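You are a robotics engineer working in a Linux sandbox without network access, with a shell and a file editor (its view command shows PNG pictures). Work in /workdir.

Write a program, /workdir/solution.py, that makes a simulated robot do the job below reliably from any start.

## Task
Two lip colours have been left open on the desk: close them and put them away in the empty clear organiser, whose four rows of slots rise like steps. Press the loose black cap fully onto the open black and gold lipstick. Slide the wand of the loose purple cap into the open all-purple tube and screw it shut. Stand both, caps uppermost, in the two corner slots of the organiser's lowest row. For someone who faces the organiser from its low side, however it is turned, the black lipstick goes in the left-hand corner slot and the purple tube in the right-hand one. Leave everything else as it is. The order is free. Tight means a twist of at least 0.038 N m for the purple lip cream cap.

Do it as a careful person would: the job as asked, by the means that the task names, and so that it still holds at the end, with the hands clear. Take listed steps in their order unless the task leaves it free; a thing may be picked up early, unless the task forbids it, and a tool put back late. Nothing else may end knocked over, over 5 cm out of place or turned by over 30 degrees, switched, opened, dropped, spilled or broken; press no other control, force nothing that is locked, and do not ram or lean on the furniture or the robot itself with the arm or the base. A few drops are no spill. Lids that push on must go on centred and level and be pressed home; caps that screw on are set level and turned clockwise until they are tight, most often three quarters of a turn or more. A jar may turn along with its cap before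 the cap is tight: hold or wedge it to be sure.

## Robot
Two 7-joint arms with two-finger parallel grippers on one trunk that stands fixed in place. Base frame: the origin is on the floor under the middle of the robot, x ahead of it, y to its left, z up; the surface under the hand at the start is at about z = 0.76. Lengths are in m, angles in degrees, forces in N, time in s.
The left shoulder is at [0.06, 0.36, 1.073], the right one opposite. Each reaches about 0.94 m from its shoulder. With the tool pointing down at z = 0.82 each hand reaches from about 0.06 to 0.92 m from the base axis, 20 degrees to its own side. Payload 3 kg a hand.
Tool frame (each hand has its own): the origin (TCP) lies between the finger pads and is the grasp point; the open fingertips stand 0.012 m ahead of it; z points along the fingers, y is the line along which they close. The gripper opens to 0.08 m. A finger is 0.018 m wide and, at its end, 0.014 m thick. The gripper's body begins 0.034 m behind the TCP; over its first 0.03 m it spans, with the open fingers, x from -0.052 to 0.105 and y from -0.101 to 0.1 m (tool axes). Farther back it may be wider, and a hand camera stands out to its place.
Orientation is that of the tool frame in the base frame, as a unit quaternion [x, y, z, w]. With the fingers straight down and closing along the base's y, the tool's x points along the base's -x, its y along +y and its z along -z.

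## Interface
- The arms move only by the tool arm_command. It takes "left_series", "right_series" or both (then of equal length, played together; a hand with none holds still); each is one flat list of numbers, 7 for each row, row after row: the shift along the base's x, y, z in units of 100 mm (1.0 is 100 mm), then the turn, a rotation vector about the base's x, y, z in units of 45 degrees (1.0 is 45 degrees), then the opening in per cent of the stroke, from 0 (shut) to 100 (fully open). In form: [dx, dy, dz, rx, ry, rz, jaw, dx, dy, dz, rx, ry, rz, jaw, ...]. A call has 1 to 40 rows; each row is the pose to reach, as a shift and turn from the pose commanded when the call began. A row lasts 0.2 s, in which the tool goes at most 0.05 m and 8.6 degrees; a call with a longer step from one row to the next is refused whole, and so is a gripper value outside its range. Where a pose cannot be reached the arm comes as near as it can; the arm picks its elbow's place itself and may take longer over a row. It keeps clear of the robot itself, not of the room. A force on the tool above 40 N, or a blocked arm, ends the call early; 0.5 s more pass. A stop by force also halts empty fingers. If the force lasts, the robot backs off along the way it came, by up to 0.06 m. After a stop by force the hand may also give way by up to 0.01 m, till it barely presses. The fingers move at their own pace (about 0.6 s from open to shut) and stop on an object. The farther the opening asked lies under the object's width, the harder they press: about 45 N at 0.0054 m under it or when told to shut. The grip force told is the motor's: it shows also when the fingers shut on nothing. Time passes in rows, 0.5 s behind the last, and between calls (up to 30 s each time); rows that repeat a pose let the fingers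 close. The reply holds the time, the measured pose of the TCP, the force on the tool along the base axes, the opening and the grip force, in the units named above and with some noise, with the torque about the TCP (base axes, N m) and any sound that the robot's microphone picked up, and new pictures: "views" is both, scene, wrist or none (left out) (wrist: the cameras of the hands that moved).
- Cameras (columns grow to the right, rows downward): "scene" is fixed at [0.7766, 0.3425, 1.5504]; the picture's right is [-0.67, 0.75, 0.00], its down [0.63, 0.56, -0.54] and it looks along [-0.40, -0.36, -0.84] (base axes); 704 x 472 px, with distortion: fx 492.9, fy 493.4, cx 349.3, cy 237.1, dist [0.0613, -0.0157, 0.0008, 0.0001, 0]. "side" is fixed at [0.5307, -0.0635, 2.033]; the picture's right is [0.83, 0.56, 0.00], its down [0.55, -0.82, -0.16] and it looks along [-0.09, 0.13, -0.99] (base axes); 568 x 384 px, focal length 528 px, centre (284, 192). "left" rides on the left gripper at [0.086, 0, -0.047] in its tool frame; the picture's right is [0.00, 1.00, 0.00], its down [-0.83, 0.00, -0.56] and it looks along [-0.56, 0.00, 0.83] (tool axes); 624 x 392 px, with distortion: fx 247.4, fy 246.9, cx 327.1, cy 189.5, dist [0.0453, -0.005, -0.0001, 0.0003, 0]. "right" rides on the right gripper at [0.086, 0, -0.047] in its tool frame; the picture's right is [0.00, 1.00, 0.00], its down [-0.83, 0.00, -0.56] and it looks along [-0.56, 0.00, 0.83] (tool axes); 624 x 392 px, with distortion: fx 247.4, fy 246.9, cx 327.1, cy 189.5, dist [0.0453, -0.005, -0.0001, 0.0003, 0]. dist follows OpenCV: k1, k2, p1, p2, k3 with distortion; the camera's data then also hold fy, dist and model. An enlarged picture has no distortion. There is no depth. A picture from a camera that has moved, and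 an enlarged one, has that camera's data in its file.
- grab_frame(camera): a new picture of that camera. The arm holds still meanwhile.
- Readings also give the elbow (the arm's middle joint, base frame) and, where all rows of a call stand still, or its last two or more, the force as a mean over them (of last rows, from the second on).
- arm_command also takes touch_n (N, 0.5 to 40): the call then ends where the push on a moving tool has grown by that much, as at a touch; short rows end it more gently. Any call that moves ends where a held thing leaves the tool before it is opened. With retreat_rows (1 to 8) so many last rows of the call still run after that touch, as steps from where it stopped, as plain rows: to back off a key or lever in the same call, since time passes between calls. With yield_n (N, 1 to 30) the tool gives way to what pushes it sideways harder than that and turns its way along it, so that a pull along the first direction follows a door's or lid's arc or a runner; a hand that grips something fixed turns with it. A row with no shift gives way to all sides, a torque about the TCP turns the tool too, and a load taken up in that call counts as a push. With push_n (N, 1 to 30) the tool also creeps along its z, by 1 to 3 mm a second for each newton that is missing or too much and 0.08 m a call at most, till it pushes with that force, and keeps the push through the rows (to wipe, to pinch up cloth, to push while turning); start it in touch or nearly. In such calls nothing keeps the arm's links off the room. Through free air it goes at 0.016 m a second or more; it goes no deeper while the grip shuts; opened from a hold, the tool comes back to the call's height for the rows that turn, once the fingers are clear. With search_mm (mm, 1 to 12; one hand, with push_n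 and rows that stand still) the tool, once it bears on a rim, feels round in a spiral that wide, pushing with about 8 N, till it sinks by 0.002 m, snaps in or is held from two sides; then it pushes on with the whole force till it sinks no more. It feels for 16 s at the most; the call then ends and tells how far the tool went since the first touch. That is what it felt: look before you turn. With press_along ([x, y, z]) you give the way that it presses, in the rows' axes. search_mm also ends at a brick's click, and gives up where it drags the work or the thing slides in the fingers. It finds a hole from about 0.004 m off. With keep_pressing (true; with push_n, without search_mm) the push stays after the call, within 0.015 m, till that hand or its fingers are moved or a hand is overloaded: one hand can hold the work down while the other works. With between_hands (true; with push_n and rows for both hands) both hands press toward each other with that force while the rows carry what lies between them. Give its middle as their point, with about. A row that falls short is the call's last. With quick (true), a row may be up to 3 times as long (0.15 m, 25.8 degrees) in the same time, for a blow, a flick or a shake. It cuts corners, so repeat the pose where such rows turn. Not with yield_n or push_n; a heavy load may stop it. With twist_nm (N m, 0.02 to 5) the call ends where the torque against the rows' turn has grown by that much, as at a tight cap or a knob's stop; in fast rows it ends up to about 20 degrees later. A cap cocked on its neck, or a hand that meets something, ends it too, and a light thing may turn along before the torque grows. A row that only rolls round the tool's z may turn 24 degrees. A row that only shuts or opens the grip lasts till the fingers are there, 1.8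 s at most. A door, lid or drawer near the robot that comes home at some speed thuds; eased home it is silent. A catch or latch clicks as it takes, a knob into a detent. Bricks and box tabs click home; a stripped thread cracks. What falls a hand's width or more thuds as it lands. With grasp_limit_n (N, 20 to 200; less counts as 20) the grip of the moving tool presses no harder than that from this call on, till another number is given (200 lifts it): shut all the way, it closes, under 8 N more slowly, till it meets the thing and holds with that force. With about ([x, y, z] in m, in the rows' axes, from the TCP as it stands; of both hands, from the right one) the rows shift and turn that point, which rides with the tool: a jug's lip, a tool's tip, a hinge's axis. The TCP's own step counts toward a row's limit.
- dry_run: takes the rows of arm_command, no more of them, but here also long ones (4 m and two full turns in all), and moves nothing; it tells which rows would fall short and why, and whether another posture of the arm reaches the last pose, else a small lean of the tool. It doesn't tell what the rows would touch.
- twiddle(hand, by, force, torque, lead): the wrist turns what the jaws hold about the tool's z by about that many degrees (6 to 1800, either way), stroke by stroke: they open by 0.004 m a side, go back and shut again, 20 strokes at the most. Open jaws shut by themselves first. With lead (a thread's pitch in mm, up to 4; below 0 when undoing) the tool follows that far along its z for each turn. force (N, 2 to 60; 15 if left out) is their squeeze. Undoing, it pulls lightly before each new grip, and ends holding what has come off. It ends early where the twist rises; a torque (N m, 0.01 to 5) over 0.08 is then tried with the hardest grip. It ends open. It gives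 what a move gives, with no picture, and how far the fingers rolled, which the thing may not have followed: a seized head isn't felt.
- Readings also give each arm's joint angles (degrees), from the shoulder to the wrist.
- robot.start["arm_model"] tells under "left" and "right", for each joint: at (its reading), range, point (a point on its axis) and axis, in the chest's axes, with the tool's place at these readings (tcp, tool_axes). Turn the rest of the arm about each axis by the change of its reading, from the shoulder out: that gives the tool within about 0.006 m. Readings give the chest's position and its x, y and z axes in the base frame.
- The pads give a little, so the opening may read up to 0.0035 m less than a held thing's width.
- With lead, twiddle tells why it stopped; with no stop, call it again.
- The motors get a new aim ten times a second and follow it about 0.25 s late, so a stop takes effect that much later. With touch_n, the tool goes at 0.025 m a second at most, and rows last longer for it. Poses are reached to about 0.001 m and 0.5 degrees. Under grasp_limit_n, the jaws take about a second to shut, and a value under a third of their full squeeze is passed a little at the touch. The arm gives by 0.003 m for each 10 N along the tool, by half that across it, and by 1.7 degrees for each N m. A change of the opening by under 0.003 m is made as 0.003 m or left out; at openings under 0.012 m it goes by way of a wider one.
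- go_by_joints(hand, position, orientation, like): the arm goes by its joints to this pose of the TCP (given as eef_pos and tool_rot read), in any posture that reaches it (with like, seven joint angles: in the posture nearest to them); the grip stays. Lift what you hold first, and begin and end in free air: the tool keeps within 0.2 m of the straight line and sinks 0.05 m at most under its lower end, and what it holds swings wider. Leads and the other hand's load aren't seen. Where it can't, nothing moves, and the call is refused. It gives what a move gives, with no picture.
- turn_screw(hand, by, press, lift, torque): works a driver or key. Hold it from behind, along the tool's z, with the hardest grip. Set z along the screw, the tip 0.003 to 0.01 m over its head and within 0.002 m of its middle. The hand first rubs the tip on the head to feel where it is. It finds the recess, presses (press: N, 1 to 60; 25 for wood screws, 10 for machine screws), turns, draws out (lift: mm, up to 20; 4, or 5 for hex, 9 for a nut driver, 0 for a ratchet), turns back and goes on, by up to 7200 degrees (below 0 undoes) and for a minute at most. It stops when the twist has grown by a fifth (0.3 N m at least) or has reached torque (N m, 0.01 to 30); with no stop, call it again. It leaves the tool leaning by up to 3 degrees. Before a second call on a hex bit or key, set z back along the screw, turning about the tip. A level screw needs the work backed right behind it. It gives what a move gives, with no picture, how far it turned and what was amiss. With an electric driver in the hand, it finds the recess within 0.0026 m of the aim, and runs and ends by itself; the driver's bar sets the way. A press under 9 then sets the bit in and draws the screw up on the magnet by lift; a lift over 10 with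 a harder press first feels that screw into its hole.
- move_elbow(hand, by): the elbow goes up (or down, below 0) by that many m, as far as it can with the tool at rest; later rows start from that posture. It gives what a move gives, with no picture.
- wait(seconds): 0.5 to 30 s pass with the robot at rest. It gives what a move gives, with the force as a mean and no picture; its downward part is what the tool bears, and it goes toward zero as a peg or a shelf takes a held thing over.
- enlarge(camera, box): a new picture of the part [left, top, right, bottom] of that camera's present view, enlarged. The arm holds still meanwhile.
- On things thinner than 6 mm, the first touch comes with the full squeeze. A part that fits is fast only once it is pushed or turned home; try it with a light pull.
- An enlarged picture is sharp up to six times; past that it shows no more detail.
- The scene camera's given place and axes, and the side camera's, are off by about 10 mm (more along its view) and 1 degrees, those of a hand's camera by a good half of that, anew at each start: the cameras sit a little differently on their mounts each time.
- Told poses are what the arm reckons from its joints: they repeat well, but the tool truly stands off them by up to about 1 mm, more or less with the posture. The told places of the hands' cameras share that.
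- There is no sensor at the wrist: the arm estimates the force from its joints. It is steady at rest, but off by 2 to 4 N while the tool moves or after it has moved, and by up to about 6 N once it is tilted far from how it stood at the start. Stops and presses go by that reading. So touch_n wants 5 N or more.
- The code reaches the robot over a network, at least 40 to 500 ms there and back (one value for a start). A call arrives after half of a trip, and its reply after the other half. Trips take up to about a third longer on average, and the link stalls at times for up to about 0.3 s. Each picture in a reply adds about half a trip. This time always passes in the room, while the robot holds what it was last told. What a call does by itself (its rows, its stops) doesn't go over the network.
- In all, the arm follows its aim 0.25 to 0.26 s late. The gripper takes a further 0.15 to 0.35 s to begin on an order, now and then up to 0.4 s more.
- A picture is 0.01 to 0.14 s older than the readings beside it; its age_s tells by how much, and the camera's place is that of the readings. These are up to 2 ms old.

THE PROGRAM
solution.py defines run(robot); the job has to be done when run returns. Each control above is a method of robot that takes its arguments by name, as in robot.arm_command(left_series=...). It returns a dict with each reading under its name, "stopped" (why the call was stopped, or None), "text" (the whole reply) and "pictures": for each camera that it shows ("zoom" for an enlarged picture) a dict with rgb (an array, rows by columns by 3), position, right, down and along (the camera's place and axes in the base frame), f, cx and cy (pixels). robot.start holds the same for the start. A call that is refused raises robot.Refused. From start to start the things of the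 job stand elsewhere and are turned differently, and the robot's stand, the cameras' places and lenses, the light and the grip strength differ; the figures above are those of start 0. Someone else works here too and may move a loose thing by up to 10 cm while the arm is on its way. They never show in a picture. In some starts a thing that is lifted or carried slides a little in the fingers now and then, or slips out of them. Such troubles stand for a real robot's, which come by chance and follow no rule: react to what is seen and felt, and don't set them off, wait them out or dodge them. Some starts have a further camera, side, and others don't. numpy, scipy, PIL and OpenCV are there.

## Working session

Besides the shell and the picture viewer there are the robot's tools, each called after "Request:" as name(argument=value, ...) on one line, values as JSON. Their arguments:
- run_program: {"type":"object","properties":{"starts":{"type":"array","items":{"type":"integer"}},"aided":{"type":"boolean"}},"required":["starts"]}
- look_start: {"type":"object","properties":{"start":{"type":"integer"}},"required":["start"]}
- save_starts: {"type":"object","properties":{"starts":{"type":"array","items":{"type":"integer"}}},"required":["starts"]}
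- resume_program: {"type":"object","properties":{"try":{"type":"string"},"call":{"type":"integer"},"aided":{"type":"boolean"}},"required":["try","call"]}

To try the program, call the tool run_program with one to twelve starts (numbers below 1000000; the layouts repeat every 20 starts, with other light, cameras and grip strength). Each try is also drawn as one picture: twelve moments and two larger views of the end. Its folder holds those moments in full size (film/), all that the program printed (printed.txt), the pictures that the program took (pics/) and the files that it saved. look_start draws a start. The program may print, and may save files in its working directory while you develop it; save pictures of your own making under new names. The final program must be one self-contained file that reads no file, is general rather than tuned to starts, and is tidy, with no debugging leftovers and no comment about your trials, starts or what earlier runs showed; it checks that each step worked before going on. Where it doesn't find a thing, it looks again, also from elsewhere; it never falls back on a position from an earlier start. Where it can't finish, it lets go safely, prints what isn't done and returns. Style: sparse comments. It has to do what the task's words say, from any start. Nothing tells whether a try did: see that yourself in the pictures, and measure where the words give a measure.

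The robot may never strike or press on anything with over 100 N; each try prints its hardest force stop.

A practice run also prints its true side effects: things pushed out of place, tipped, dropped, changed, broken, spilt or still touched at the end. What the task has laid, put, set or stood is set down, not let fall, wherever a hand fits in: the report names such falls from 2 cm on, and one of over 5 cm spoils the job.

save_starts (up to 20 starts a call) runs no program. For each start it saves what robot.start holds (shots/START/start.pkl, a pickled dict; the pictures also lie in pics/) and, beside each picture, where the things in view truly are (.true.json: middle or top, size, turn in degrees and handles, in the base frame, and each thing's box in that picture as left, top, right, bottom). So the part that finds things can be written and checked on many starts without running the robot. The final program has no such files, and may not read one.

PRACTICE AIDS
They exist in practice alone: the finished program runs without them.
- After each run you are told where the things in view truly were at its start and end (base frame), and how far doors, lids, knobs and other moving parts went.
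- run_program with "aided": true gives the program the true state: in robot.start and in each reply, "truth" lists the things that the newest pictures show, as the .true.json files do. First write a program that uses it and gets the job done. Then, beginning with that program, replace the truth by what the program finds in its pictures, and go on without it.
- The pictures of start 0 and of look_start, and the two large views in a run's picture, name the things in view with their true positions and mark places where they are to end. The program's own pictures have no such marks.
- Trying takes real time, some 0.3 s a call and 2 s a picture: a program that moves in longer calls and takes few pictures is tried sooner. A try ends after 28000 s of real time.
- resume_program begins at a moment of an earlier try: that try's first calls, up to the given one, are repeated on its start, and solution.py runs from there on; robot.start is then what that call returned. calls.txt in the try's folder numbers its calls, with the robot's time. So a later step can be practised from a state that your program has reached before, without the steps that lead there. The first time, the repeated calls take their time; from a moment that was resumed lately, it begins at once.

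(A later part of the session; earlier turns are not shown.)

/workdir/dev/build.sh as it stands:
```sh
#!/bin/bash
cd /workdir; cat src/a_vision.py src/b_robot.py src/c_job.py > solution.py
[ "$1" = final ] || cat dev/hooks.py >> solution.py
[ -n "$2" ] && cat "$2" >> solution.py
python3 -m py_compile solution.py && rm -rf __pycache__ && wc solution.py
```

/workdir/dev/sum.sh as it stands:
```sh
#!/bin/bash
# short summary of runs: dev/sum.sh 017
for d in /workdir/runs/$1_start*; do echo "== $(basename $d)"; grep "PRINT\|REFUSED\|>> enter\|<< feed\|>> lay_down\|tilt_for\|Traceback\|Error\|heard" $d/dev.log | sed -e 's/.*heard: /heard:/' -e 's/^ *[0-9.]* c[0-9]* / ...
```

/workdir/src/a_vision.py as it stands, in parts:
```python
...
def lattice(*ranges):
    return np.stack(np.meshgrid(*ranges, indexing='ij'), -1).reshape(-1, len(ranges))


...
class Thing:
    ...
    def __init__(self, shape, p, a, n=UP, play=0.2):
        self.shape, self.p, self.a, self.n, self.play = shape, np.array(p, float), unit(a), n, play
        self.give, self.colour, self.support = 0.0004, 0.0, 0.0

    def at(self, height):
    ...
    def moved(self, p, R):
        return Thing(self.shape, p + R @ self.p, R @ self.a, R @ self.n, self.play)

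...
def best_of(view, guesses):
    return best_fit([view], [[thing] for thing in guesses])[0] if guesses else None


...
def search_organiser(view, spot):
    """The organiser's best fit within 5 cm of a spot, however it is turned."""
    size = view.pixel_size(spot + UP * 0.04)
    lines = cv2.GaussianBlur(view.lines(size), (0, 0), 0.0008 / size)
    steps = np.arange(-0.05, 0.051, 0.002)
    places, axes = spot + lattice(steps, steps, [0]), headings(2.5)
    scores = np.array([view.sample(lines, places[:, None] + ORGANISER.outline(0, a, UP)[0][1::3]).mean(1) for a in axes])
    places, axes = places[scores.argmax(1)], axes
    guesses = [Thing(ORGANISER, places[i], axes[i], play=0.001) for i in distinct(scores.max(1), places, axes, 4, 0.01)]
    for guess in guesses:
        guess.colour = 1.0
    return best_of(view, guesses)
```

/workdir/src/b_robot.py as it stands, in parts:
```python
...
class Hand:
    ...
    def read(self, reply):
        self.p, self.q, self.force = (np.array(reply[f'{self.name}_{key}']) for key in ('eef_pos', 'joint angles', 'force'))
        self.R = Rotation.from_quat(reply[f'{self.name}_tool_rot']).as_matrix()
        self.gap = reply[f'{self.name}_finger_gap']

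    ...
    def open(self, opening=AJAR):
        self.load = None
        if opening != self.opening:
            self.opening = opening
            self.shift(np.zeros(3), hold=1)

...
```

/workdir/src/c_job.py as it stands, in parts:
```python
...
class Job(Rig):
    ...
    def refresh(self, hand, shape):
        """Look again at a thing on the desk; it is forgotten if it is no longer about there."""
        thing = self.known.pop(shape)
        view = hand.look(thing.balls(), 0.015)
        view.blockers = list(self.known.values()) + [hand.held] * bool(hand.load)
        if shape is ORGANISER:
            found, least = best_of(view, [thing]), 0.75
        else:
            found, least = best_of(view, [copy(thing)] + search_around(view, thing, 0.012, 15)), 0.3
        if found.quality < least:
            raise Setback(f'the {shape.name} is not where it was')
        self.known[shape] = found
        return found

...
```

Request:
run_program(starts=[2,3,4,5], aided=true)

```text
start 2: the program ran to its end; ended at 354 s after 250 calls; force stops 0; side effects: none; picture: runs/017_start2/film.png
truly, at the start (base frame, m): black lipstick middle [0.613, 0.146, 0.773], turned 16.0 degrees; front row first slot top [0.703, 0.143, 0.763], turned -90.0 degrees; purple lip cream middle [0.537, -0.02, 0.768], turned -90.0 degrees; front row sixth slot top [0.703, 0.018, 0.763], turned -90.0 degrees; black lipstick cap middle [0.55, 0.28, 0.784], turned -90.0 degrees; highlighter middle [0.744, 0.352, 0.767], turned 92.0 degrees; sponge middle [0.67, 0.47, 0.773]; highlighter middle [0.75, 0.326, 0.767], turned 87.0 degrees; black lipstick sleeve middle [0.613, 0.146, 0.8], turned to -0.0 degrees (shut 0.0, open 360.0); highlighter middle [0.756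, 0.3, 0.767], turned 82.0 degrees; black lipstick bullet middle [0.613, 0.146, 0.799], slid to -0.0 (shut 0.0, open 0.011); green highlighter cap middle [0.79, 0.353, 0.767], turned 92.0 degrees; purple lip cream cap middle [0.507, -0.12, 0.768], turned -90.0 degrees; pink highlighter cap middle [0.796, 0.323, 0.767], turned 87.0 degrees; yellow highlighter cap middle [0.801, 0.293, 0.767], turned 82.0 degrees; small white dish middle [0.83, 0.47, 0.775], turned -90.0 degrees
truly, at the end (base frame, m): black lipstick middle [0.703, 0.143, 0.776], turned 16.0 degrees; front row first slot top [0.703, 0.142, 0.763], turned -90.0 degrees; purple lip cream middle [0.703, 0.017, 0.8], turned 44.0 degrees; front row sixth slot top [0.703, 0.017, 0.763], turned -90.0 degrees; sponge middle [0.67, 0.47, 0.773]; highlighter middle [0.744, 0.352, 0.767], turned 92.0 degrees; pale pink lemon-print lip gloss cap middle [0.741, -0.386, 0.769], turned 76.0 degrees; highlighter middle [0.75, 0.326, 0.767], turned 87.0 degrees; flower-cap lip gloss cap middle [0.75, -0.327, 0.767], turned 16.0 degrees; highlighter middle [0.756, 0.3, 0.767], turned 82.0 degrees; black lipstick cap middle [0.703, 0.143, 0.808], turned -90.0 degrees; black lipstick sleeve middle [0.703, 0.143, 0.803], turned to -0.0 degrees (shut 0.0, open 360.0); black lipstick bullet middle [0.703, 0.143, 0.802], slid to -0.0 (shut 0.0, open 0.011); flower-cap lip gloss middle [0.756, -0.348, 0.767], turned 16.0 degrees; coral and pink lip tint middle [0.77, -0.335, 0.768], turned -161.0 degrees; pale pink lemon-print lip gloss middle [0.761, -0.391, 0.769], turned 76.0 degrees
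truly, parts that move: black lipstick sleeve turns from 0 (shut) to 360 (open) degrees: -0 at the start, -0 to -0 on the way, -0 at the end; black lipstick bullet slides from 0 (shut) to 11 (open) mm: -0 at the start, -0 to -0 on the way, -0 at the end; white earphone case lid turns from 0 (shut) to 115 (open) degrees: -0 at the start, -0 to -0 on the way, -0 at the end
354 Both are closed and stand in their slots.

start 3: the program ran to its end; ended at 353 s after 257 calls; force stops 0; side effects: none; picture: runs/017_start3/film.png
truly, at the start (base frame, m): black lipstick middle [0.664, 0.184, 0.773], turned 133.0 degrees; front row first slot top [0.703, 0.093, 0.763], turned -90.0 degrees; purple lip cream middle [0.537, -0.07, 0.768], turned -90.0 degrees; front row sixth slot top [0.703, -0.032, 0.763], turned -90.0 degrees; purple lip cream cap middle [0.507, -0.17, 0.768], turned -90.0 degrees; black lipstick cap middle [0.55, 0.23, 0.784], turned -90.0 degrees; black lipstick sleeve middle [0.664, 0.184, 0.8], turned to -0.0 degrees (shut 0.0, open 360.0); black lipstick bullet middle [0.664, 0.184, 0.799], slid to -0.0 (shut 0.0, open 0.011); sponge middle [0.67, 0.42, 0.773]; highlighter middle [0.744, 0.302, 0.767], turned 92.0 degrees; highlighter middle [0.75, 0.276, 0.767], turned 87.0 degrees; highlighter middle [0.756, 0.25, 0.767], turned 82.0 degrees; pink-cap lip gloss cap middle [0.784, -0.29, 0.767], turned 86.0 degrees; flower-cap lip gloss cap middle [0.75, -0.377, 0.767], turned 16.0 degrees; frosted-cap lip tint cap middle [0.803, -0.308, 0.769], turned 86.0 degrees; short pink black-cap lip gloss cap middle [0.798, -0.272, 0.768], turned 83.0 degrees
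truly, at the end (base frame, m): black lipstick middle [0.702, 0.093, 0.776], turned 132.0 degrees; front row first slot top [0.703, 0.092, 0.763], turned -90.0 degrees; purple lip cream middle [0.702, -0.033, 0.8], turned 53.0 degrees; front row sixth slot top [0.703, -0.033, 0.763], turned -90.0 degrees; sponge middle [0.67, 0.42, 0.773]; highlighter middle [0.744, 0.302, 0.767], turned 92.0 degrees; highlighter middle [0.75, 0.276, 0.767], turned 87.0 degrees; flower-cap lip gloss cap middle [0.75, -0.377, 0.767], turned 16.0 degrees; highlighter middle [0.756, 0.25, 0.767], turned 82.0 degrees; pink-cap lip gloss cap middle [0.784, -0.29, 0.767], turned 86.0 degrees; flower-cap lip gloss middle [0.756, -0.398, 0.767], turned 16.0 degrees; coral and pink lip tint middle [0.77, -0.385, 0.768], turned -161.0 degrees; frosted-cap lip tint cap middle [0.803, -0.308, 0.769], turned 86.0 degrees; black lipstick cap middle [0.702, 0.093, 0.808], turned -90.0 degrees; short pink black-cap lip gloss cap middle [0.798, -0.272, 0.768], turned 83.0 degrees; black lipstick sleeve middle [0.702, 0.093, 0.803], turned to -0.0 degrees (shut 0.0, open 360.0)
truly, parts that move: black lipstick sleeve turns from 0 (shut) to 360 (open) degrees: -0 at the start, -0 to -0 on the way, -0 at the end; black lipstick bullet slides from 0 (shut) to 11 (open) mm: -0 at the start, -0 to -0 on the way, -0 at the end; white earphone case lid turns from 0 (shut) to 115 (open) degrees: -0 at the start, -0 to -0 on the way, -0 at the end
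82 black lipstick: the organiser is not where it was
353 Both are closed and stand in their slots.

start 4: the program ran to its end; ended at 428 s after 258 calls; force stops 0; side effects: none; picture: runs/017_start4/film.png
truly, at the start (base frame, m): black lipstick middle [0.593, 0.252, 0.773], turned 131.0 degrees; front row first slot top [0.703, 0.093, 0.763], turned -90.0 degrees; purple lip cream middle [0.537, -0.07, 0.768], turned -90.0 degrees; front row sixth slot top [0.703, -0.032, 0.763], turned -90.0 degrees; purple lip cream cap middle [0.507, -0.17, 0.768], turned -90.0 degrees; black lipstick cap middle [0.55, 0.23, 0.784], turned -90.0 degrees; black lipstick sleeve middle [0.593, 0.252, 0.8], turned to -0.0 degrees (shut 0.0, open 360.0); pink-cap lip gloss cap middle [0.784, -0.29, 0.767], turned 86.0 degrees; black lipstick bullet middle [0.593, 0.252, 0.799], slid to -0.0 (shut 0.0, open 0.011); flower-cap lip gloss cap middle [0.75, -0.377, 0.767], turned 16.0 degrees; frosted-cap lip tint cap middle [0.803, -0.308, 0.769], turned 86.0 degrees; short pink black-cap lip gloss cap middle [0.798, -0.272, 0.768], turned 83.0 degrees; long red black-cap lip gloss cap middle [0.815, -0.258, 0.768], turned 83.0 degrees; crusted white lip tint cap middle [0.811, -0.234, 0.766], turned 82.0 degrees; coral and pink lip tint middle [0.77, -0.385, 0.768], turned -161.0 degrees; flower-cap lip gloss middle [0.756, -0.398, 0.767], turned 16.0 degrees
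truly, at the end (base frame, m): black lipstick middle [0.703, 0.092, 0.776], turned 131.0 degrees; front row first slot top [0.703, 0.092, 0.763], turned -90.0 degrees; purple lip cream middle [0.703, -0.033, 0.8], turned 52.0 degrees; front row sixth slot top [0.703, -0.033, 0.763], turned -90.0 degrees; sponge middle [0.67, 0.42, 0.773]; highlighter middle [0.744, 0.302, 0.767], turned 92.0 degrees; highlighter middle [0.75, 0.276, 0.767], turned 87.0 degrees; flower-cap lip gloss cap middle [0.75, -0.377, 0.767], turned 16.0 degrees; pale pink lemon-print lip gloss cap middle [0.741, -0.436, 0.769], turned 76.0 degrees; highlighter middle [0.756, 0.25, 0.767], turned 82.0 degrees; pink-cap lip gloss cap middle [0.784, -0.29, 0.767], turned 86.0 degrees; flower-cap lip gloss middle [0.756, -0.398, 0.767], turned 16.0 degrees; coral and pink lip tint middle [0.77, -0.385, 0.768], turned -161.0 degrees; frosted-cap lip tint cap middle [0.803, -0.308, 0.769], turned 86.0 degrees; pale pink lemon-print lip gloss middle [0.761, -0.441, 0.769], turned 76.0 degrees; short pink black-cap lip gloss cap middle [0.798, -0.272, 0.768], turned 83.0 degrees
truly, parts that move: black lipstick sleeve turns from 0 (shut) to 360 (open) degrees: -0 at the start, -0 to -0 on the way, -0 at the end; black lipstick bullet slides from 0 (shut) to 11 (open) mm: -0 at the start, -0 to -0 on the way, -0 at the end; white earphone case lid turns from 0 (shut) to 115 (open) degrees: -0 at the start, -0 to -0 on the way, -0 at the end
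428 Both are closed and stand in their slots.

start 5: the program ran to its end; ended at 293 s after 240 calls; force stops 0; side effects: none; picture: runs/017_start5/film.png
truly, at the start (base frame, m): black lipstick middle [0.404, 0.213, 0.773], turned 80.0 degrees; front row first slot top [0.653, 0.142, 0.763], turned -90.0 degrees; purple lip cream middle [0.487, -0.02, 0.768], turned -90.0 degrees; front row sixth slot top [0.653, 0.017, 0.763], turned -90.0 degrees; black lipstick cap middle [0.5, 0.28, 0.784], turned -90.0 degrees; black lipstick sleeve middle [0.404, 0.213, 0.8], turned to -0.0 degrees (shut 0.0, open 360.0); black lipstick bullet middle [0.404, 0.213, 0.799], slid to -0.0 (shut 0.0, open 0.011); sponge middle [0.62, 0.47, 0.773]; highlighter middle [0.695, 0.352, 0.767], turned 92.0 degrees; highlighter middle [0.7, 0.326, 0.767], turned 87.0 degrees; highlighter middle [0.706, 0.3, 0.767], turned 82.0 degrees; purple lip cream cap middle [0.457, -0.12, 0.768], turned -90.0 degrees; green highlighter cap middle [0.74, 0.353, 0.767], turned 92.0 degrees; pink highlighter cap middle [0.746, 0.323, 0.767], turned 87.0 degrees; yellow highlighter cap middle [0.751, 0.293, 0.767], turned 82.0 degrees; pink-cap lip gloss cap middle [0.734, -0.24, 0.767], turned 86.0 degrees
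truly, at the end (base frame, m): black lipstick middle [0.653, 0.143, 0.776], turned 79.0 degrees; front row first slot top [0.653, 0.142, 0.763], turned -90.0 degrees; purple lip cream middle [0.652, 0.017, 0.8], turned 45.0 degrees; front row sixth slot top [0.653, 0.017, 0.763], turned -90.0 degrees; sponge middle [0.62, 0.47, 0.773]; highlighter middle [0.695, 0.352, 0.767], turned 92.0 degrees; pale pink lemon-print lip gloss cap middle [0.691, -0.386, 0.769], turned 76.0 degrees; highlighter middle [0.7, 0.326, 0.767], turned 87.0 degrees; flower-cap lip gloss cap middle [0.7, -0.327, 0.767], turned 15.0 degrees; highlighter middle [0.706, 0.3, 0.767], turned 82.0 degrees; flower-cap lip gloss middle [0.706, -0.349, 0.767], turned 15.0 degrees; black lipstick cap middle [0.653, 0.143, 0.808], turned -90.0 degrees; black lipstick sleeve middle [0.653, 0.143, 0.803], turned to -0.0 degrees (shut 0.0, open 360.0); black lipstick bullet middle [0.653, 0.143, 0.802], slid to -0.0 (shut 0.0, open 0.011); coral and pink lip tint middle [0.72, -0.335, 0.768], turned -161.0 degrees; pale pink lemon-print lip gloss middle [0.711, -0.391, 0.769], turned 76.0 degrees
truly, parts that move: black lipstick sleeve turns from 0 (shut) to 360 (open) degrees: -0 at the start, -0 to -0 on the way, -0 at the end; black lipstick bullet slides from 0 (shut) to 11 (open) mm: -0 at the start, -0 to -0 on the way, -0 at the end; white earphone case lid turns from 0 (shut) to 115 (open) degrees: -0 at the start, -0 to -0 on the way, -0 at the end
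293 Both are closed and stand in their slots.
```

```bash
cd /workdir; dev/sum.sh 017; grep -v "   \. \|truth\|keep" runs/017_start3/dev.log | awk '/put_away black/,/locate purple/' | cut -c1-200; grep -h "twiddle" runs/017_start4/dev.log | cut -c1-330
```

```text
== 017_start2
E F heard:snap T F T RJ E F E F T << tilt_for 0 F T PRINT Both are closed and stand in their slots. 

== 017_start3
E F heard:snap T PRINT black lipstick: the organiser is not where it was F T RJ E F E F T << tilt_for 0 F T PRINT Both are closed and stand in their slots. 

== 017_start4
E F heard:snap T F T RJ E F E F T << tilt_for 0 F T PRINT Both are closed and stand in their slots. 

== 017_start5
E F heard:snap T F T RJ E F E F T << tilt_for 0 F T PRINT Both are closed and stand in their slots. 

  78.0 c71 >> put_away black lipstick
  78.0 c71 >> locate_organiser
  81.9 c75 look 11 l check_load
  81.9 c75   best closed lipstick p[704.4  89.9 809.4] a[0.006, 0.004, 1.0] q0.92/1.00 others 0.92 0.92 0.39
  81.9 c76 look 12 l refresh
  81.9 c76   best organiser p[741.7  29.6 760.4] a[1.0, 0.002, 0.0] q1.00/0.57 others 0.57
  81.9 c76 PRINT black lipstick: the organiser is not where it was
  81.9 c76 >> recover
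  86.2 c78 >> locate_organiser
  94.8 c83 look 13 r lookouts
  94.8 c84 look 14 r locate_organiser
  94.8 c84   best organiser p[741.8  28.3 760.2] a[1.0, -0.002, 0.0] q1.00/1.00 others 1.00 0.41 0.23 0.09
  94.8 c84 >> put_away black lipstick
  94.8 c84 >> locate_organiser
 103.6 c89 look 15 l check_load
 103.6 c89   best closed lipstick p[704.4  90.8 809.9] a[-0.001, 0.005, 1.0] q0.93/1.00 others 0.93 0.93 0.40
 103.6 c90 look 16 l refresh
 103.6 c90   best organiser p[739.5  29.8 759.8] a[1.0, 0.0, 0.0] q1.00/0.98 others 0.98
 116.4 c103 << feed False
 124.8 c112 << feed True
 128.6 c115 look 17 l refresh
 128.6 c115   best closed lipstick p[702.   92.6 762.6] a[-0.003, 0.0, 1.0] q0.85/1.00 others 0.85 0.85
 128.6 c115 >> locate purple lip cream
 320.7 c206    . twiddle l [516.4  47.8 986.6] g 0.0263 Fl [0.0, -0.9, 1.7] Fr [-3.3, -1.6, 0.6] j7 -172.3 screw<join fingers rolled: 360.0 strokes: 3
 341.2 c207    . twiddle l [516.1  47.6 986.5] g 0.0263 Fl [-0.5, 0.8, 3.1] Fr [-4.0, -1.7, 0.0] j7 0.2 screw<join fingers rolled: 2.0 strokes: 2 stopped: the twist at the wrist rose to the torque asked for
 353.7 c208    . twiddle l [515.9  48.1 986.3] g 0.0263 Fl [-0.6, -0.3, 2.2] Fr [-2.8, -3.8, -1.9] j7 -7.6 screw<join fingers rolled: 2.0 strokes: 2 stopped: the twist at the wrist rose to the torque asked for
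```

```bash
cd /workdir && python3 - <<'E'
s=open('src/c_job.py').read()
s=s.replace("""            found, least = best_of(view, [thing]), 0.75
""","""            shifts = lattice([0, -0.003, 0.003], [0, -0.003, 0.003], [0])
            found, least = best_of(view, [thing.moved(shift, np.eye(3)) for shift in shifts]), 0.75
""")
open('src/c_job.py','w').write(s)
s=open('src/a_vision.py').read()
s=s.replace("""        self.give, self.colour, self.support = 0.0004, 0.0, 0.0
""","""        self.give, self.colour, self.support = 0.0004, 1.0, 0.0
""")
s=s.replace("""    for guess in guesses:
        guess.colour = 1.0
    return best_of(view, guesses)""","""    return best_of(view, guesses)""")
s=s.replace("""    places, axes = places[scores.argmax(1)], axes
""","""    places = places[scores.argmax(1)]
""")
open('src/a_vision.py','w').write(s)
E
dev/build.sh; for s in 2 3 4 5; do grep "best purple cap.*open tube" runs/017_start$s/dev.log | tail -1 | cut -c1-170; done; python3 - <<'E'
import cv2,glob,numpy as np
ims=[]
for s in (2,3,4,5):
    fs=sorted(glob.glob(f'/workdir/runs/017_start{s}/v/*.jpg'))
    ims.append(np.hstack([cv2.imread(fs[i]) for i in (-6,-1)]))
cv2.imwrite('/workdir/pics/a.png',cv2.resize(np.vstack([np.hstack(ims[:2]),np.hstack(ims[2:])]),None,fx=.75,fy=.75,interpolation=cv2.INTER_AREA))
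E
```

```text
 1297  7384 60694 solution.py
 299.2 c208   best purple cap p[505.7  28.9 967.9] a[0.382, 0.664, 0.642] q0.76/0.94 open tube p[480.7 -14.  926.1] a[0.384, 0.663, 0.643] q0.61/0.92 others 1.16 1.16 1.1
 298.7 c213   best purple cap p[505.2  29.9 966.9] a[0.384, 0.663, 0.642] q0.76/0.92 open tube p[480.3 -13.6 924.9] a[0.382, 0.664, 0.643] q0.47/0.92 others 1.12 1.13 1.1
 357.1 c212   best purple cap p[506.3  28.6 967.4] a[0.384, 0.668, 0.637] q0.76/0.87 open tube p[481.3 -14.8 925.8] a[0.384, 0.667, 0.639] q0.52/0.91 others 1.13 1.10 1.1
 243.8 c195   best purple cap p[505.   29.8 967.5] a[0.374, 0.673, 0.639] q0.76/0.88 open tube p[480.3 -13.6 925.6] a[0.377, 0.668, 0.641] q0.47/0.94 others 1.10 1.10 1.1
```

View /workdir/pics/a.png

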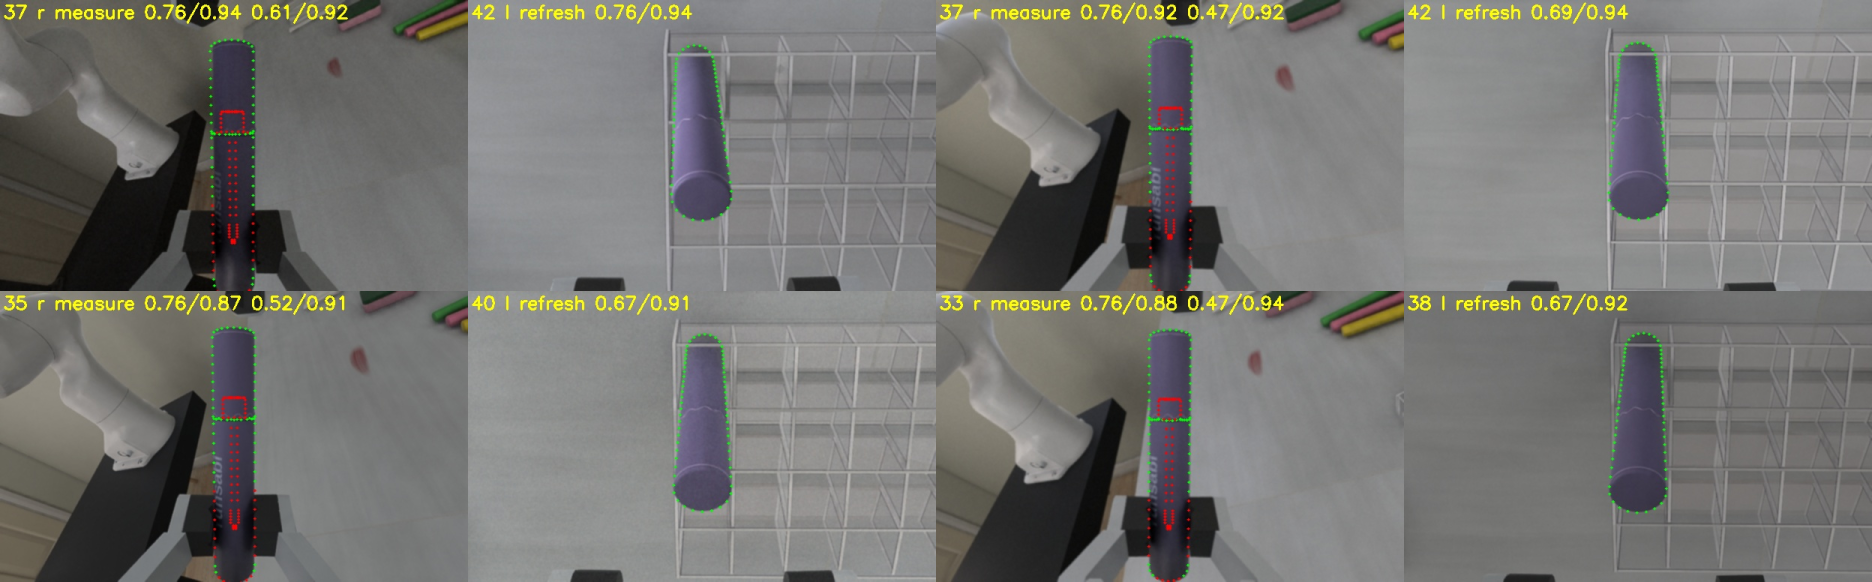

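Request:
run_program(starts=[6,7,8,9,10,11], aided=true)

```text
start 6: the program ran to its end; ended at 366 s after 246 calls; force stops 8, the hardest at 61 N; side effects: none; picture: runs/018_start6/film.png
truly, at the start (base frame, m): black lipstick middle [0.349, 0.114, 0.773], turned -45.0 degrees; front row first slot top [0.603, 0.092, 0.763], turned -90.0 degrees; purple lip cream middle [0.437, -0.07, 0.768], turned -90.0 degrees; front row sixth slot top [0.602, -0.033, 0.763], turned -90.0 degrees; highlighter middle [0.65, 0.276, 0.767], turned 87.0 degrees; highlighter middle [0.645, 0.302, 0.767], turned 92.0 degrees; highlighter middle [0.656, 0.25, 0.767], turned 82.0 degrees; black lipstick cap middle [0.45, 0.23, 0.784], turned -90.0 degrees; green highlighter cap middle [0.69, 0.303, 0.767], turned 92.0 degrees; pink highlighter cap middle [0.696, 0.273, 0.767], turned 87.0 degrees; yellow highlighter cap middle [0.701, 0.243, 0.767], turned 82.0 degrees; sponge middle [0.57, 0.42, 0.773]; crusted cream lip oil cap middle [0.709, -0.215, 0.768], turned 81.0 degrees; crusted white lip tint cap middle [0.711, -0.234, 0.766], turned 82.0 degrees; long red black-cap lip gloss cap middle [0.715, -0.258, 0.768], turned 83.0 degrees; short pink black-cap lip gloss cap middle [0.697, -0.273, 0.768], turned 83.0 degrees
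truly, at the end (base frame, m): black lipstick middle [0.349, 0.114, 0.773], turned -45.0 degrees; front row first slot top [0.602, 0.092, 0.763], turned -90.0 degrees; purple lip cream middle [0.6, -0.033, 0.8], turned 44.0 degrees; front row sixth slot top [0.602, -0.033, 0.763], turned -90.0 degrees; sponge middle [0.57, 0.42, 0.773]; highlighter middle [0.645, 0.302, 0.767], turned 92.0 degrees; flower-cap lip gloss cap middle [0.65, -0.377, 0.767], turned 15.0 degrees; highlighter middle [0.65, 0.276, 0.767], turned 87.0 degrees; pink-cap lip gloss cap middle [0.684, -0.29, 0.767], turned 86.0 degrees; highlighter middle [0.656, 0.25, 0.767], turned 82.0 degrees; pale pink lemon-print lip gloss cap middle [0.641, -0.436, 0.769], turned 76.0 degrees; black lipstick cap middle [0.416, 0.174, 0.77], turned -63.0 degrees; flower-cap lip gloss middle [0.656, -0.399, 0.767], turned 15.0 degrees; frosted-cap lip tint cap middle [0.703, -0.308, 0.769], turned 86.0 degrees; coral and pink lip tint middle [0.67, -0.385, 0.768], turned -161.0 degrees; short pink black-cap lip gloss cap middle [0.697, -0.273, 0.768], turned 83.0 degrees
truly, parts that move: black lipstick sleeve turns from 0 (shut) to 360 (open) degrees: -0 at the start, -0 to -0 on the way, -0 at the end; black lipstick bullet slides from 0 (shut) to 11 (open) mm: -0 at the start, -0 to -0 on the way, -0 at the end; white earphone case lid turns from 0 (shut) to 115 (open) degrees: -0 at the start, -0 to -0 on the way, -0 at the end
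50 black lipstick: the black cap slipped out of the left hand
77 black lipstick: go_by_joints was refused: it found no way there; nothing moved
87 black lipstick: the right hand was stopped: stopped in row 13 (left hand): the force on the tool passed its limit at 52 N (the readings are from after the stop) (hand on the other arm); the commanded pose is now the measured one
92 black lipstick: the left hand was stopped: stopped in row 2 (right hand): the force on the tool passed its limit at 49 N (the readings are from after the stop) (hand on the other arm); the commanded pose is now the measured one
98 black lipstick: the left hand was stopped: stopped in row 2 (right hand): the force on the tool passed its limit at 40 N (the readings are from after the stop); the commanded pose is now the measured one
106 black lipstick: the right hand was stopped: stopped in row 3 (left hand): the force on the tool passed its limit at 61 N (the readings are from after the stop) (hand on the other arm); the commanded pose is now the measured one
113 black lipstick: the right hand was stopped: stopped in row 3 (left hand): the force on the tool passed its limit at 40 N (the readings are from after the stop) (hand on the other arm); the commanded pose is now the measured one
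120 black lipstick: the right hand was stopped: stopped in row 3 (right hand): the force on the tool passed its limit at 40 N (the readings are from after the stop) (hand on the other arm); the commanded pose is now the measured one
126 black lipstick: the right hand was stopped: stopped in row 3 (right hand): the force on the tool passed its limit at 40 N (the readings are from after the stop) (hand on the other arm); the commanded pose is now the measured one
133 black lipstick: the right hand was stopped: stopped in row 3 (right hand): the force on the tool passed its limit at 40 N (the readings are from after the stop) (hand on the other arm); the commanded pose is now the measured one
366 Not done: black lipstick

start 7: the program ran to its end; ended at 329 s after 252 calls; force stops 0; side effects: none; picture: runs/018_start7/film.png
truly, at the start (base frame, m): black lipstick middle [0.495, 0.061, 0.773], turned 17.0 degrees; front row first slot top [0.703, 0.093, 0.763], turned -90.0 degrees; purple lip cream middle [0.537, -0.07, 0.768], turned -90.0 degrees; front row sixth slot top [0.703, -0.032, 0.763], turned -90.0 degrees; black lipstick cap middle [0.55, 0.23, 0.784], turned -90.0 degrees; flower-cap lip gloss cap middle [0.75, -0.377, 0.767], turned 16.0 degrees; pink-cap lip gloss cap middle [0.784, -0.29, 0.767], turned 86.0 degrees; frosted-cap lip tint cap middle [0.803, -0.308, 0.769], turned 86.0 degrees; short pink black-cap lip gloss cap middle [0.798, -0.272, 0.768], turned 83.0 degrees; coral and pink lip tint middle [0.77, -0.385, 0.768], turned -161.0 degrees; pale pink lemon-print lip gloss cap middle [0.741, -0.436, 0.769], turned 76.0 degrees; flower-cap lip gloss middle [0.756, -0.398, 0.767], turned 16.0 degrees;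 long red black-cap lip gloss cap middle [0.815, -0.258, 0.768], turned 83.0 degrees; crusted white lip tint cap middle [0.811, -0.234, 0.766], turned 82.0 degrees; purple lip cream cap middle [0.507, -0.17, 0.768], turned -90.0 degrees; pink-cap lip gloss middle [0.812, -0.292, 0.767], turned 86.0 degrees
truly, at the end (base frame, m): black lipstick middle [0.702, 0.092, 0.776], turned 16.0 degrees; front row first slot top [0.703, 0.092, 0.763], turned -90.0 degrees; purple lip cream middle [0.703, -0.033, 0.8], turned 54.0 degrees; front row sixth slot top [0.703, -0.033, 0.763], turned -90.0 degrees; sponge middle [0.67, 0.42, 0.773]; highlighter middle [0.744, 0.302, 0.767], turned 92.0 degrees; highlighter middle [0.75, 0.276, 0.767], turned 87.0 degrees; flower-cap lip gloss cap middle [0.75, -0.377, 0.767], turned 16.0 degrees; pale pink lemon-print lip gloss cap middle [0.741, -0.436, 0.769], turned 76.0 degrees; highlighter middle [0.756, 0.25, 0.767], turned 82.0 degrees; pink-cap lip gloss cap middle [0.784, -0.29, 0.767], turned 86.0 degrees; flower-cap lip gloss middle [0.756, -0.398, 0.767], turned 16.0 degrees; coral and pink lip tint middle [0.77, -0.385, 0.768], turned -161.0 degrees; frosted-cap lip tint cap middle [0.803, -0.308, 0.769], turned 86.0 degrees; pale pink lemon-print lip gloss middle [0.761, -0.441, 0.769], turned 76.0 degrees; black lipstick cap middle [0.702, 0.092, 0.808], turned -90.0 degrees
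truly, parts that move: black lipstick sleeve turns from 0 (shut) to 360 (open) degrees: -0 at the start, -0 to -0 on the way, -0 at the end; black lipstick bullet slides from 0 (shut) to 11 (open) mm: -0 at the start, -0 to -0 on the way, -0 at the end; white earphone case lid turns from 0 (shut) to 115 (open) degrees: -0 at the start, -0 to -0 on the way, -0 at the end
328 Both are closed and stand in their slots.

start 8: the program ran to its end; ended at 362 s after 242 calls; force stops 0; side effects: none; picture: runs/018_start8/film.png
truly, at the start (base frame, m): black lipstick middle [0.657, 0.317, 0.773], turned 4.0 degrees; front row first slot top [0.703, 0.092, 0.763], turned -90.0 degrees; purple lip cream middle [0.537, -0.07, 0.768], turned -90.0 degrees; front row sixth slot top [0.702, -0.033, 0.763], turned -90.0 degrees; purple lip cream cap middle [0.507, -0.17, 0.768], turned -90.0 degrees; black lipstick sleeve middle [0.657, 0.317, 0.8], turned to -0.0 degrees (shut 0.0, open 360.0); black lipstick bullet middle [0.657, 0.317, 0.799], slid to -0.0 (shut 0.0, open 0.011); black lipstick cap middle [0.55, 0.23, 0.784], turned -90.0 degrees; sponge middle [0.67, 0.42, 0.773]; clear lipstick organiser middle [0.74, 0.03, 0.791], turned -90.0 degrees; pink-cap lip gloss cap middle [0.784, -0.29, 0.767], turned 86.0 degrees; crusted cream lip oil cap middle [0.809, -0.215, 0.768], turned 81.0 degrees; crusted white lip tint cap middle [0.811, -0.234, 0.766], turned 82.0 degrees; short pink black-cap lip gloss cap middle [0.797, -0.273, 0.768], turned 83.0 degrees; long red black-cap lip gloss cap middle [0.815, -0.258, 0.768], turned 83.0 degrees; highlighter middle [0.745, 0.302, 0.767], turned 92.0 degrees
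truly, at the end (base frame, m): black lipstick middle [0.703, 0.092, 0.776], turned 4.0 degrees; front row first slot top [0.703, 0.092, 0.763], turned -90.0 degrees; purple lip cream middle [0.703, -0.034, 0.8], turned 44.0 degrees; front row sixth slot top [0.703, -0.033, 0.763], turned -90.0 degrees; sponge middle [0.67, 0.42, 0.773]; highlighter middle [0.745, 0.302, 0.767], turned 92.0 degrees; highlighter middle [0.75, 0.276, 0.767], turned 87.0 degrees; flower-cap lip gloss cap middle [0.75, -0.377, 0.767], turned 15.0 degrees; pale pink lemon-print lip gloss cap middle [0.741, -0.436, 0.769], turned 76.0 degrees; highlighter middle [0.756, 0.25, 0.767], turned 82.0 degrees; pink-cap lip gloss cap middle [0.784, -0.29, 0.767], turned 86.0 degrees; flower-cap lip gloss middle [0.756, -0.399, 0.767], turned 15.0 degrees; coral and pink lip tint middle [0.77, -0.385, 0.768], turned -161.0 degrees; frosted-cap lip tint cap middle [0.803, -0.308, 0.769], turned 86.0 degrees; pale pink lemon-print lip gloss middle [0.761, -0.441, 0.769], turned 76.0 degrees; black lipstick cap middle [0.703, 0.092, 0.808], turned -90.0 degrees
truly, parts that move: black lipstick sleeve turns from 0 (shut) to 360 (open) degrees: -0 at the start, -0 to -0 on the way, -0 at the end; black lipstick bullet slides from 0 (shut) to 11 (open) mm: -0 at the start, -0 to -0 on the way, -0 at the end; white earphone case lid turns from 0 (shut) to 115 (open) degrees: -0 at the start, -0 to -0 on the way, -0 at the end
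362 Both are closed and stand in their slots.

start 9: the program ran to its end; ended at 308 s after 244 calls; force stops 0; side effects: none; picture: runs/018_start9/film.png
truly, at the start (base frame, m): black lipstick middle [0.579, 0.31, 0.773], turned 2.0 degrees; front row first slot top [0.653, 0.093, 0.763], turned -90.0 degrees; purple lip cream middle [0.487, -0.07, 0.768], turned -90.0 degrees; front row sixth slot top [0.653, -0.032, 0.763], turned -90.0 degrees; black lipstick sleeve middle [0.579, 0.31, 0.8], turned to -0.0 degrees (shut 0.0, open 360.0); black lipstick bullet middle [0.579, 0.31, 0.799], slid to -0.0 (shut 0.0, open 0.011); black lipstick cap middle [0.5, 0.23, 0.784], turned -90.0 degrees; sponge middle [0.62, 0.42, 0.773]; clear lipstick organiser middle [0.69, 0.03, 0.791], turned -90.0 degrees; crusted cream lip oil cap middle [0.759, -0.215, 0.768], turned 81.0 degrees; crusted white lip tint cap middle [0.761, -0.234, 0.766], turned 82.0 degrees; long red black-cap lip gloss cap middle [0.765, -0.258, 0.768], turned 83.0 degrees; short pink black-cap lip gloss cap middle [0.748, -0.272, 0.768], turned 83.0 degrees; highlighter middle [0.694, 0.302, 0.767], turned 92.0 degrees; crusted cream lip oil middle [0.783, -0.219, 0.768], turned 81.0 degrees; pink-cap lip gloss cap middle [0.734, -0.29, 0.767], turned 86.0 degrees
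truly, at the end (base frame, m): black lipstick middle [0.653, 0.093, 0.776], turned 3.0 degrees; front row first slot top [0.653, 0.092, 0.763], turned -90.0 degrees; purple lip cream middle [0.652, -0.032, 0.8], turned 52.0 degrees; front row sixth slot top [0.653, -0.033, 0.763], turned -90.0 degrees; sponge middle [0.62, 0.42, 0.773]; highlighter middle [0.694, 0.302, 0.767], turned 92.0 degrees; highlighter middle [0.7, 0.276, 0.767], turned 87.0 degrees; flower-cap lip gloss cap middle [0.7, -0.377, 0.767], turned 16.0 degrees; pale pink lemon-print lip gloss cap middle [0.691, -0.436, 0.769], turned 76.0 degrees; pink-cap lip gloss cap middle [0.734, -0.29, 0.767], turned 86.0 degrees; highlighter middle [0.706, 0.25, 0.767], turned 82.0 degrees; flower-cap lip gloss middle [0.706, -0.398, 0.767], turned 16.0 degrees; coral and pink lip tint middle [0.72, -0.385, 0.768], turned -161.0 degrees; frosted-cap lip tint cap middle [0.753, -0.308, 0.769], turned 86.0 degrees; short pink black-cap lip gloss cap middle [0.748, -0.272, 0.768], turned 83.0 degrees; pale pink lemon-print lip gloss middle [0.711, -0.441, 0.769], turned 76.0 degrees
truly, parts that move: black lipstick sleeve turns from 0 (shut) to 360 (open) degrees: -0 at the start, -0 to -0 on the way, -0 at the end; black lipstick bullet slides from 0 (shut) to 11 (open) mm: -0 at the start, -0 to -0 on the way, -0 at the end; white earphone case lid turns from 0 (shut) to 115 (open) degrees: -0 at the start, -0 to -0 on the way, -0 at the end
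308 Both are closed and stand in their slots.

start 10: the program ran to its end; ended at 314 s after 243 calls; force stops 0; side effects: none; picture: runs/018_start10/film.png
truly, at the start (base frame, m): black lipstick middle [0.559, 0.142, 0.773], turned 27.0 degrees; front row first slot top [0.603, 0.092, 0.763], turned -90.0 degrees; purple lip cream middle [0.437, -0.07, 0.768], turned -90.0 degrees; front row sixth slot top [0.602, -0.033, 0.763], turned -90.0 degrees; highlighter middle [0.645, 0.302, 0.767], turned 92.0 degrees; highlighter middle [0.65, 0.276, 0.767], turned 87.0 degrees; black lipstick cap middle [0.45, 0.23, 0.784], turned -90.0 degrees; highlighter middle [0.656, 0.25, 0.767], turned 82.0 degrees; sponge middle [0.57, 0.42, 0.773]; black lipstick sleeve middle [0.559, 0.142, 0.8], turned to -0.0 degrees (shut 0.0, open 360.0); black lipstick bullet middle [0.559, 0.142, 0.799], slid to -0.0 (shut 0.0, open 0.011); green highlighter cap middle [0.69, 0.303, 0.767], turned 92.0 degrees; pink highlighter cap middle [0.696, 0.273, 0.767], turned 87.0 degrees; yellow highlighter cap middle [0.701, 0.243, 0.767], turned 82.0 degrees; pink-cap lip gloss cap middle [0.684, -0.29, 0.767], turned 86.0 degrees; crusted cream lip oil cap middle [0.709, -0.215, 0.768], turned 81.0 degrees
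truly, at the end (base frame, m): black lipstick middle [0.602, 0.092, 0.776], turned 27.0 degrees; front row first slot top [0.603, 0.092, 0.763], turned -90.0 degrees; purple lip cream middle [0.6, -0.033, 0.8], turned 45.0 degrees; front row sixth slot top [0.603, -0.033, 0.763], turned -90.0 degrees; sponge middle [0.57, 0.42, 0.773]; highlighter middle [0.645, 0.302, 0.767], turned 92.0 degrees; flower-cap lip gloss cap middle [0.65, -0.377, 0.767], turned 15.0 degrees; highlighter middle [0.65, 0.276, 0.767], turned 87.0 degrees; pink-cap lip gloss cap middle [0.684, -0.29, 0.767], turned 86.0 degrees; pale pink lemon-print lip gloss cap middle [0.641, -0.436, 0.769], turned 76.0 degrees; highlighter middle [0.656, 0.25, 0.767], turned 82.0 degrees; flower-cap lip gloss middle [0.656, -0.399, 0.767], turned 15.0 degrees; frosted-cap lip tint cap middle [0.703, -0.308, 0.769], turned 86.0 degrees; coral and pink lip tint middle [0.67, -0.385, 0.768], turned -161.0 degrees; short pink black-cap lip gloss cap middle [0.697, -0.273, 0.768], turned 83.0 degrees; green highlighter cap middle [0.69, 0.303, 0.767], turned 92.0 degrees
truly, parts that move: black lipstick sleeve turns from 0 (shut) to 360 (open) degrees: -0 at the start, -0 to -0 on the way, -0 at the end; black lipstick bullet slides from 0 (shut) to 11 (open) mm: -0 at the start, -0 to -0 on the way, -0 at the end; white earphone case lid turns from 0 (shut) to 115 (open) degrees: -0 at the start, -0 to -0 on the way, -0 at the end
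314 Both are closed and stand in their slots.

start 11: the program ran to its end; ended at 445 s after 383 calls; force stops 0; side effects: none; picture: runs/018_start11/film.png
truly, at the start (base frame, m): black lipstick middle [0.439, 0.253, 0.773], turned 173.0 degrees; front row first slot top [0.653, 0.093, 0.763], turned -90.0 degrees; purple lip cream middle [0.487, -0.07, 0.768], turned -90.0 degrees; front row sixth slot top [0.653, -0.032, 0.763], turned -90.0 degrees; black lipstick cap middle [0.5, 0.23, 0.784], turned -90.0 degrees; black lipstick sleeve middle [0.439, 0.253, 0.8], turned to -0.0 degrees (shut 0.0, open 360.0); black lipstick bullet middle [0.439, 0.253, 0.799], slid to -0.0 (shut 0.0, open 0.011); highlighter middle [0.706, 0.25, 0.767], turned 82.0 degrees; highlighter middle [0.7, 0.276, 0.767], turned 87.0 degrees; highlighter middle [0.694, 0.302, 0.767], turned 92.0 degrees; pink-cap lip gloss cap middle [0.734, -0.29, 0.767], turned 86.0 degrees; flower-cap lip gloss cap middle [0.7, -0.377, 0.767], turned 16.0 degrees; frosted-cap lip tint cap middle [0.753, -0.308, 0.769], turned 86.0 degrees; short pink black-cap lip gloss cap middle [0.748, -0.272, 0.768], turned 83.0 degrees; long red black-cap lip gloss cap middle [0.765, -0.258, 0.768], turned 83.0 degrees; coral and pink lip tint middle [0.72, -0.385, 0.768], turned -161.0 degrees
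truly, at the end (base frame, m): black lipstick middle [0.537, 0.257, 0.77], turned -83.0 degrees; front row first slot top [0.652, 0.089, 0.763], turned -89.0 degrees; purple lip cream middle [0.654, -0.037, 0.8], turned 41.0 degrees; front row sixth slot top [0.654, -0.036, 0.763], turned -89.0 degrees; black lipstick sleeve middle [0.51, 0.254, 0.77], turned to 0.0 degrees (shut 0.0, open 360.0); black lipstick bullet middle [0.512, 0.254, 0.77], slid to 0.0 (shut 0.0, open 0.011); black lipstick cap middle [0.505, 0.253, 0.77], turned 97.0 degrees; sponge middle [0.62, 0.42, 0.773]; highlighter middle [0.694, 0.302, 0.767], turned 92.0 degrees; highlighter middle [0.7, 0.276, 0.767], turned 87.0 degrees; flower-cap lip gloss cap middle [0.7, -0.377, 0.767], turned 16.0 degrees; pale pink lemon-print lip gloss cap middle [0.691, -0.436, 0.769], turned 76.0 degrees; highlighter middle [0.706, 0.25, 0.767], turned 82.0 degrees; pink-cap lip gloss cap middle [0.734, -0.29, 0.767], turned 86.0 degrees; flower-cap lip gloss middle [0.706, -0.398, 0.767], turned 16.0 degrees; coral and pink lip tint middle [0.72, -0.385, 0.768], turned -161.0 degrees
truly, parts that move: black lipstick sleeve turns from 0 (shut) to 360 (open) degrees: -0 at the start, -0 to -0 on the way, 0 at the end; black lipstick bullet slides from 0 (shut) to 11 (open) mm: -0 at the start, -0 to -0 on the way, 0 at the end; white earphone case lid turns from 0 (shut) to 115 (open) degrees: -0 at the start, -0 to -0 on the way, -0 at the end
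94 black lipstick: the closed lipstick is not where it was
164 black lipstick: go_by_joints was refused: it found no way there; nothing moved
172 black lipstick: go_by_joints was refused: it found no way there; nothing moved
180 black lipstick: go_by_joints was refused: it found no way there; nothing moved
188 black lipstick: go_by_joints was refused: it found no way there; nothing moved
197 black lipstick: go_by_joints was refused: it found no way there; nothing moved
205 black lipstick: go_by_joints was refused: it found no way there; nothing moved
213 black lipstick: go_by_joints was refused: it found no way there; nothing moved
221 black lipstick: go_by_joints was refused: it found no way there; nothing moved
230 black lipstick: go_by_joints was refused: it found no way there; nothing moved
295 purple lip cream: go_by_joints was refused: it found no way there; nothing moved
445 Not done: black lipstick
```

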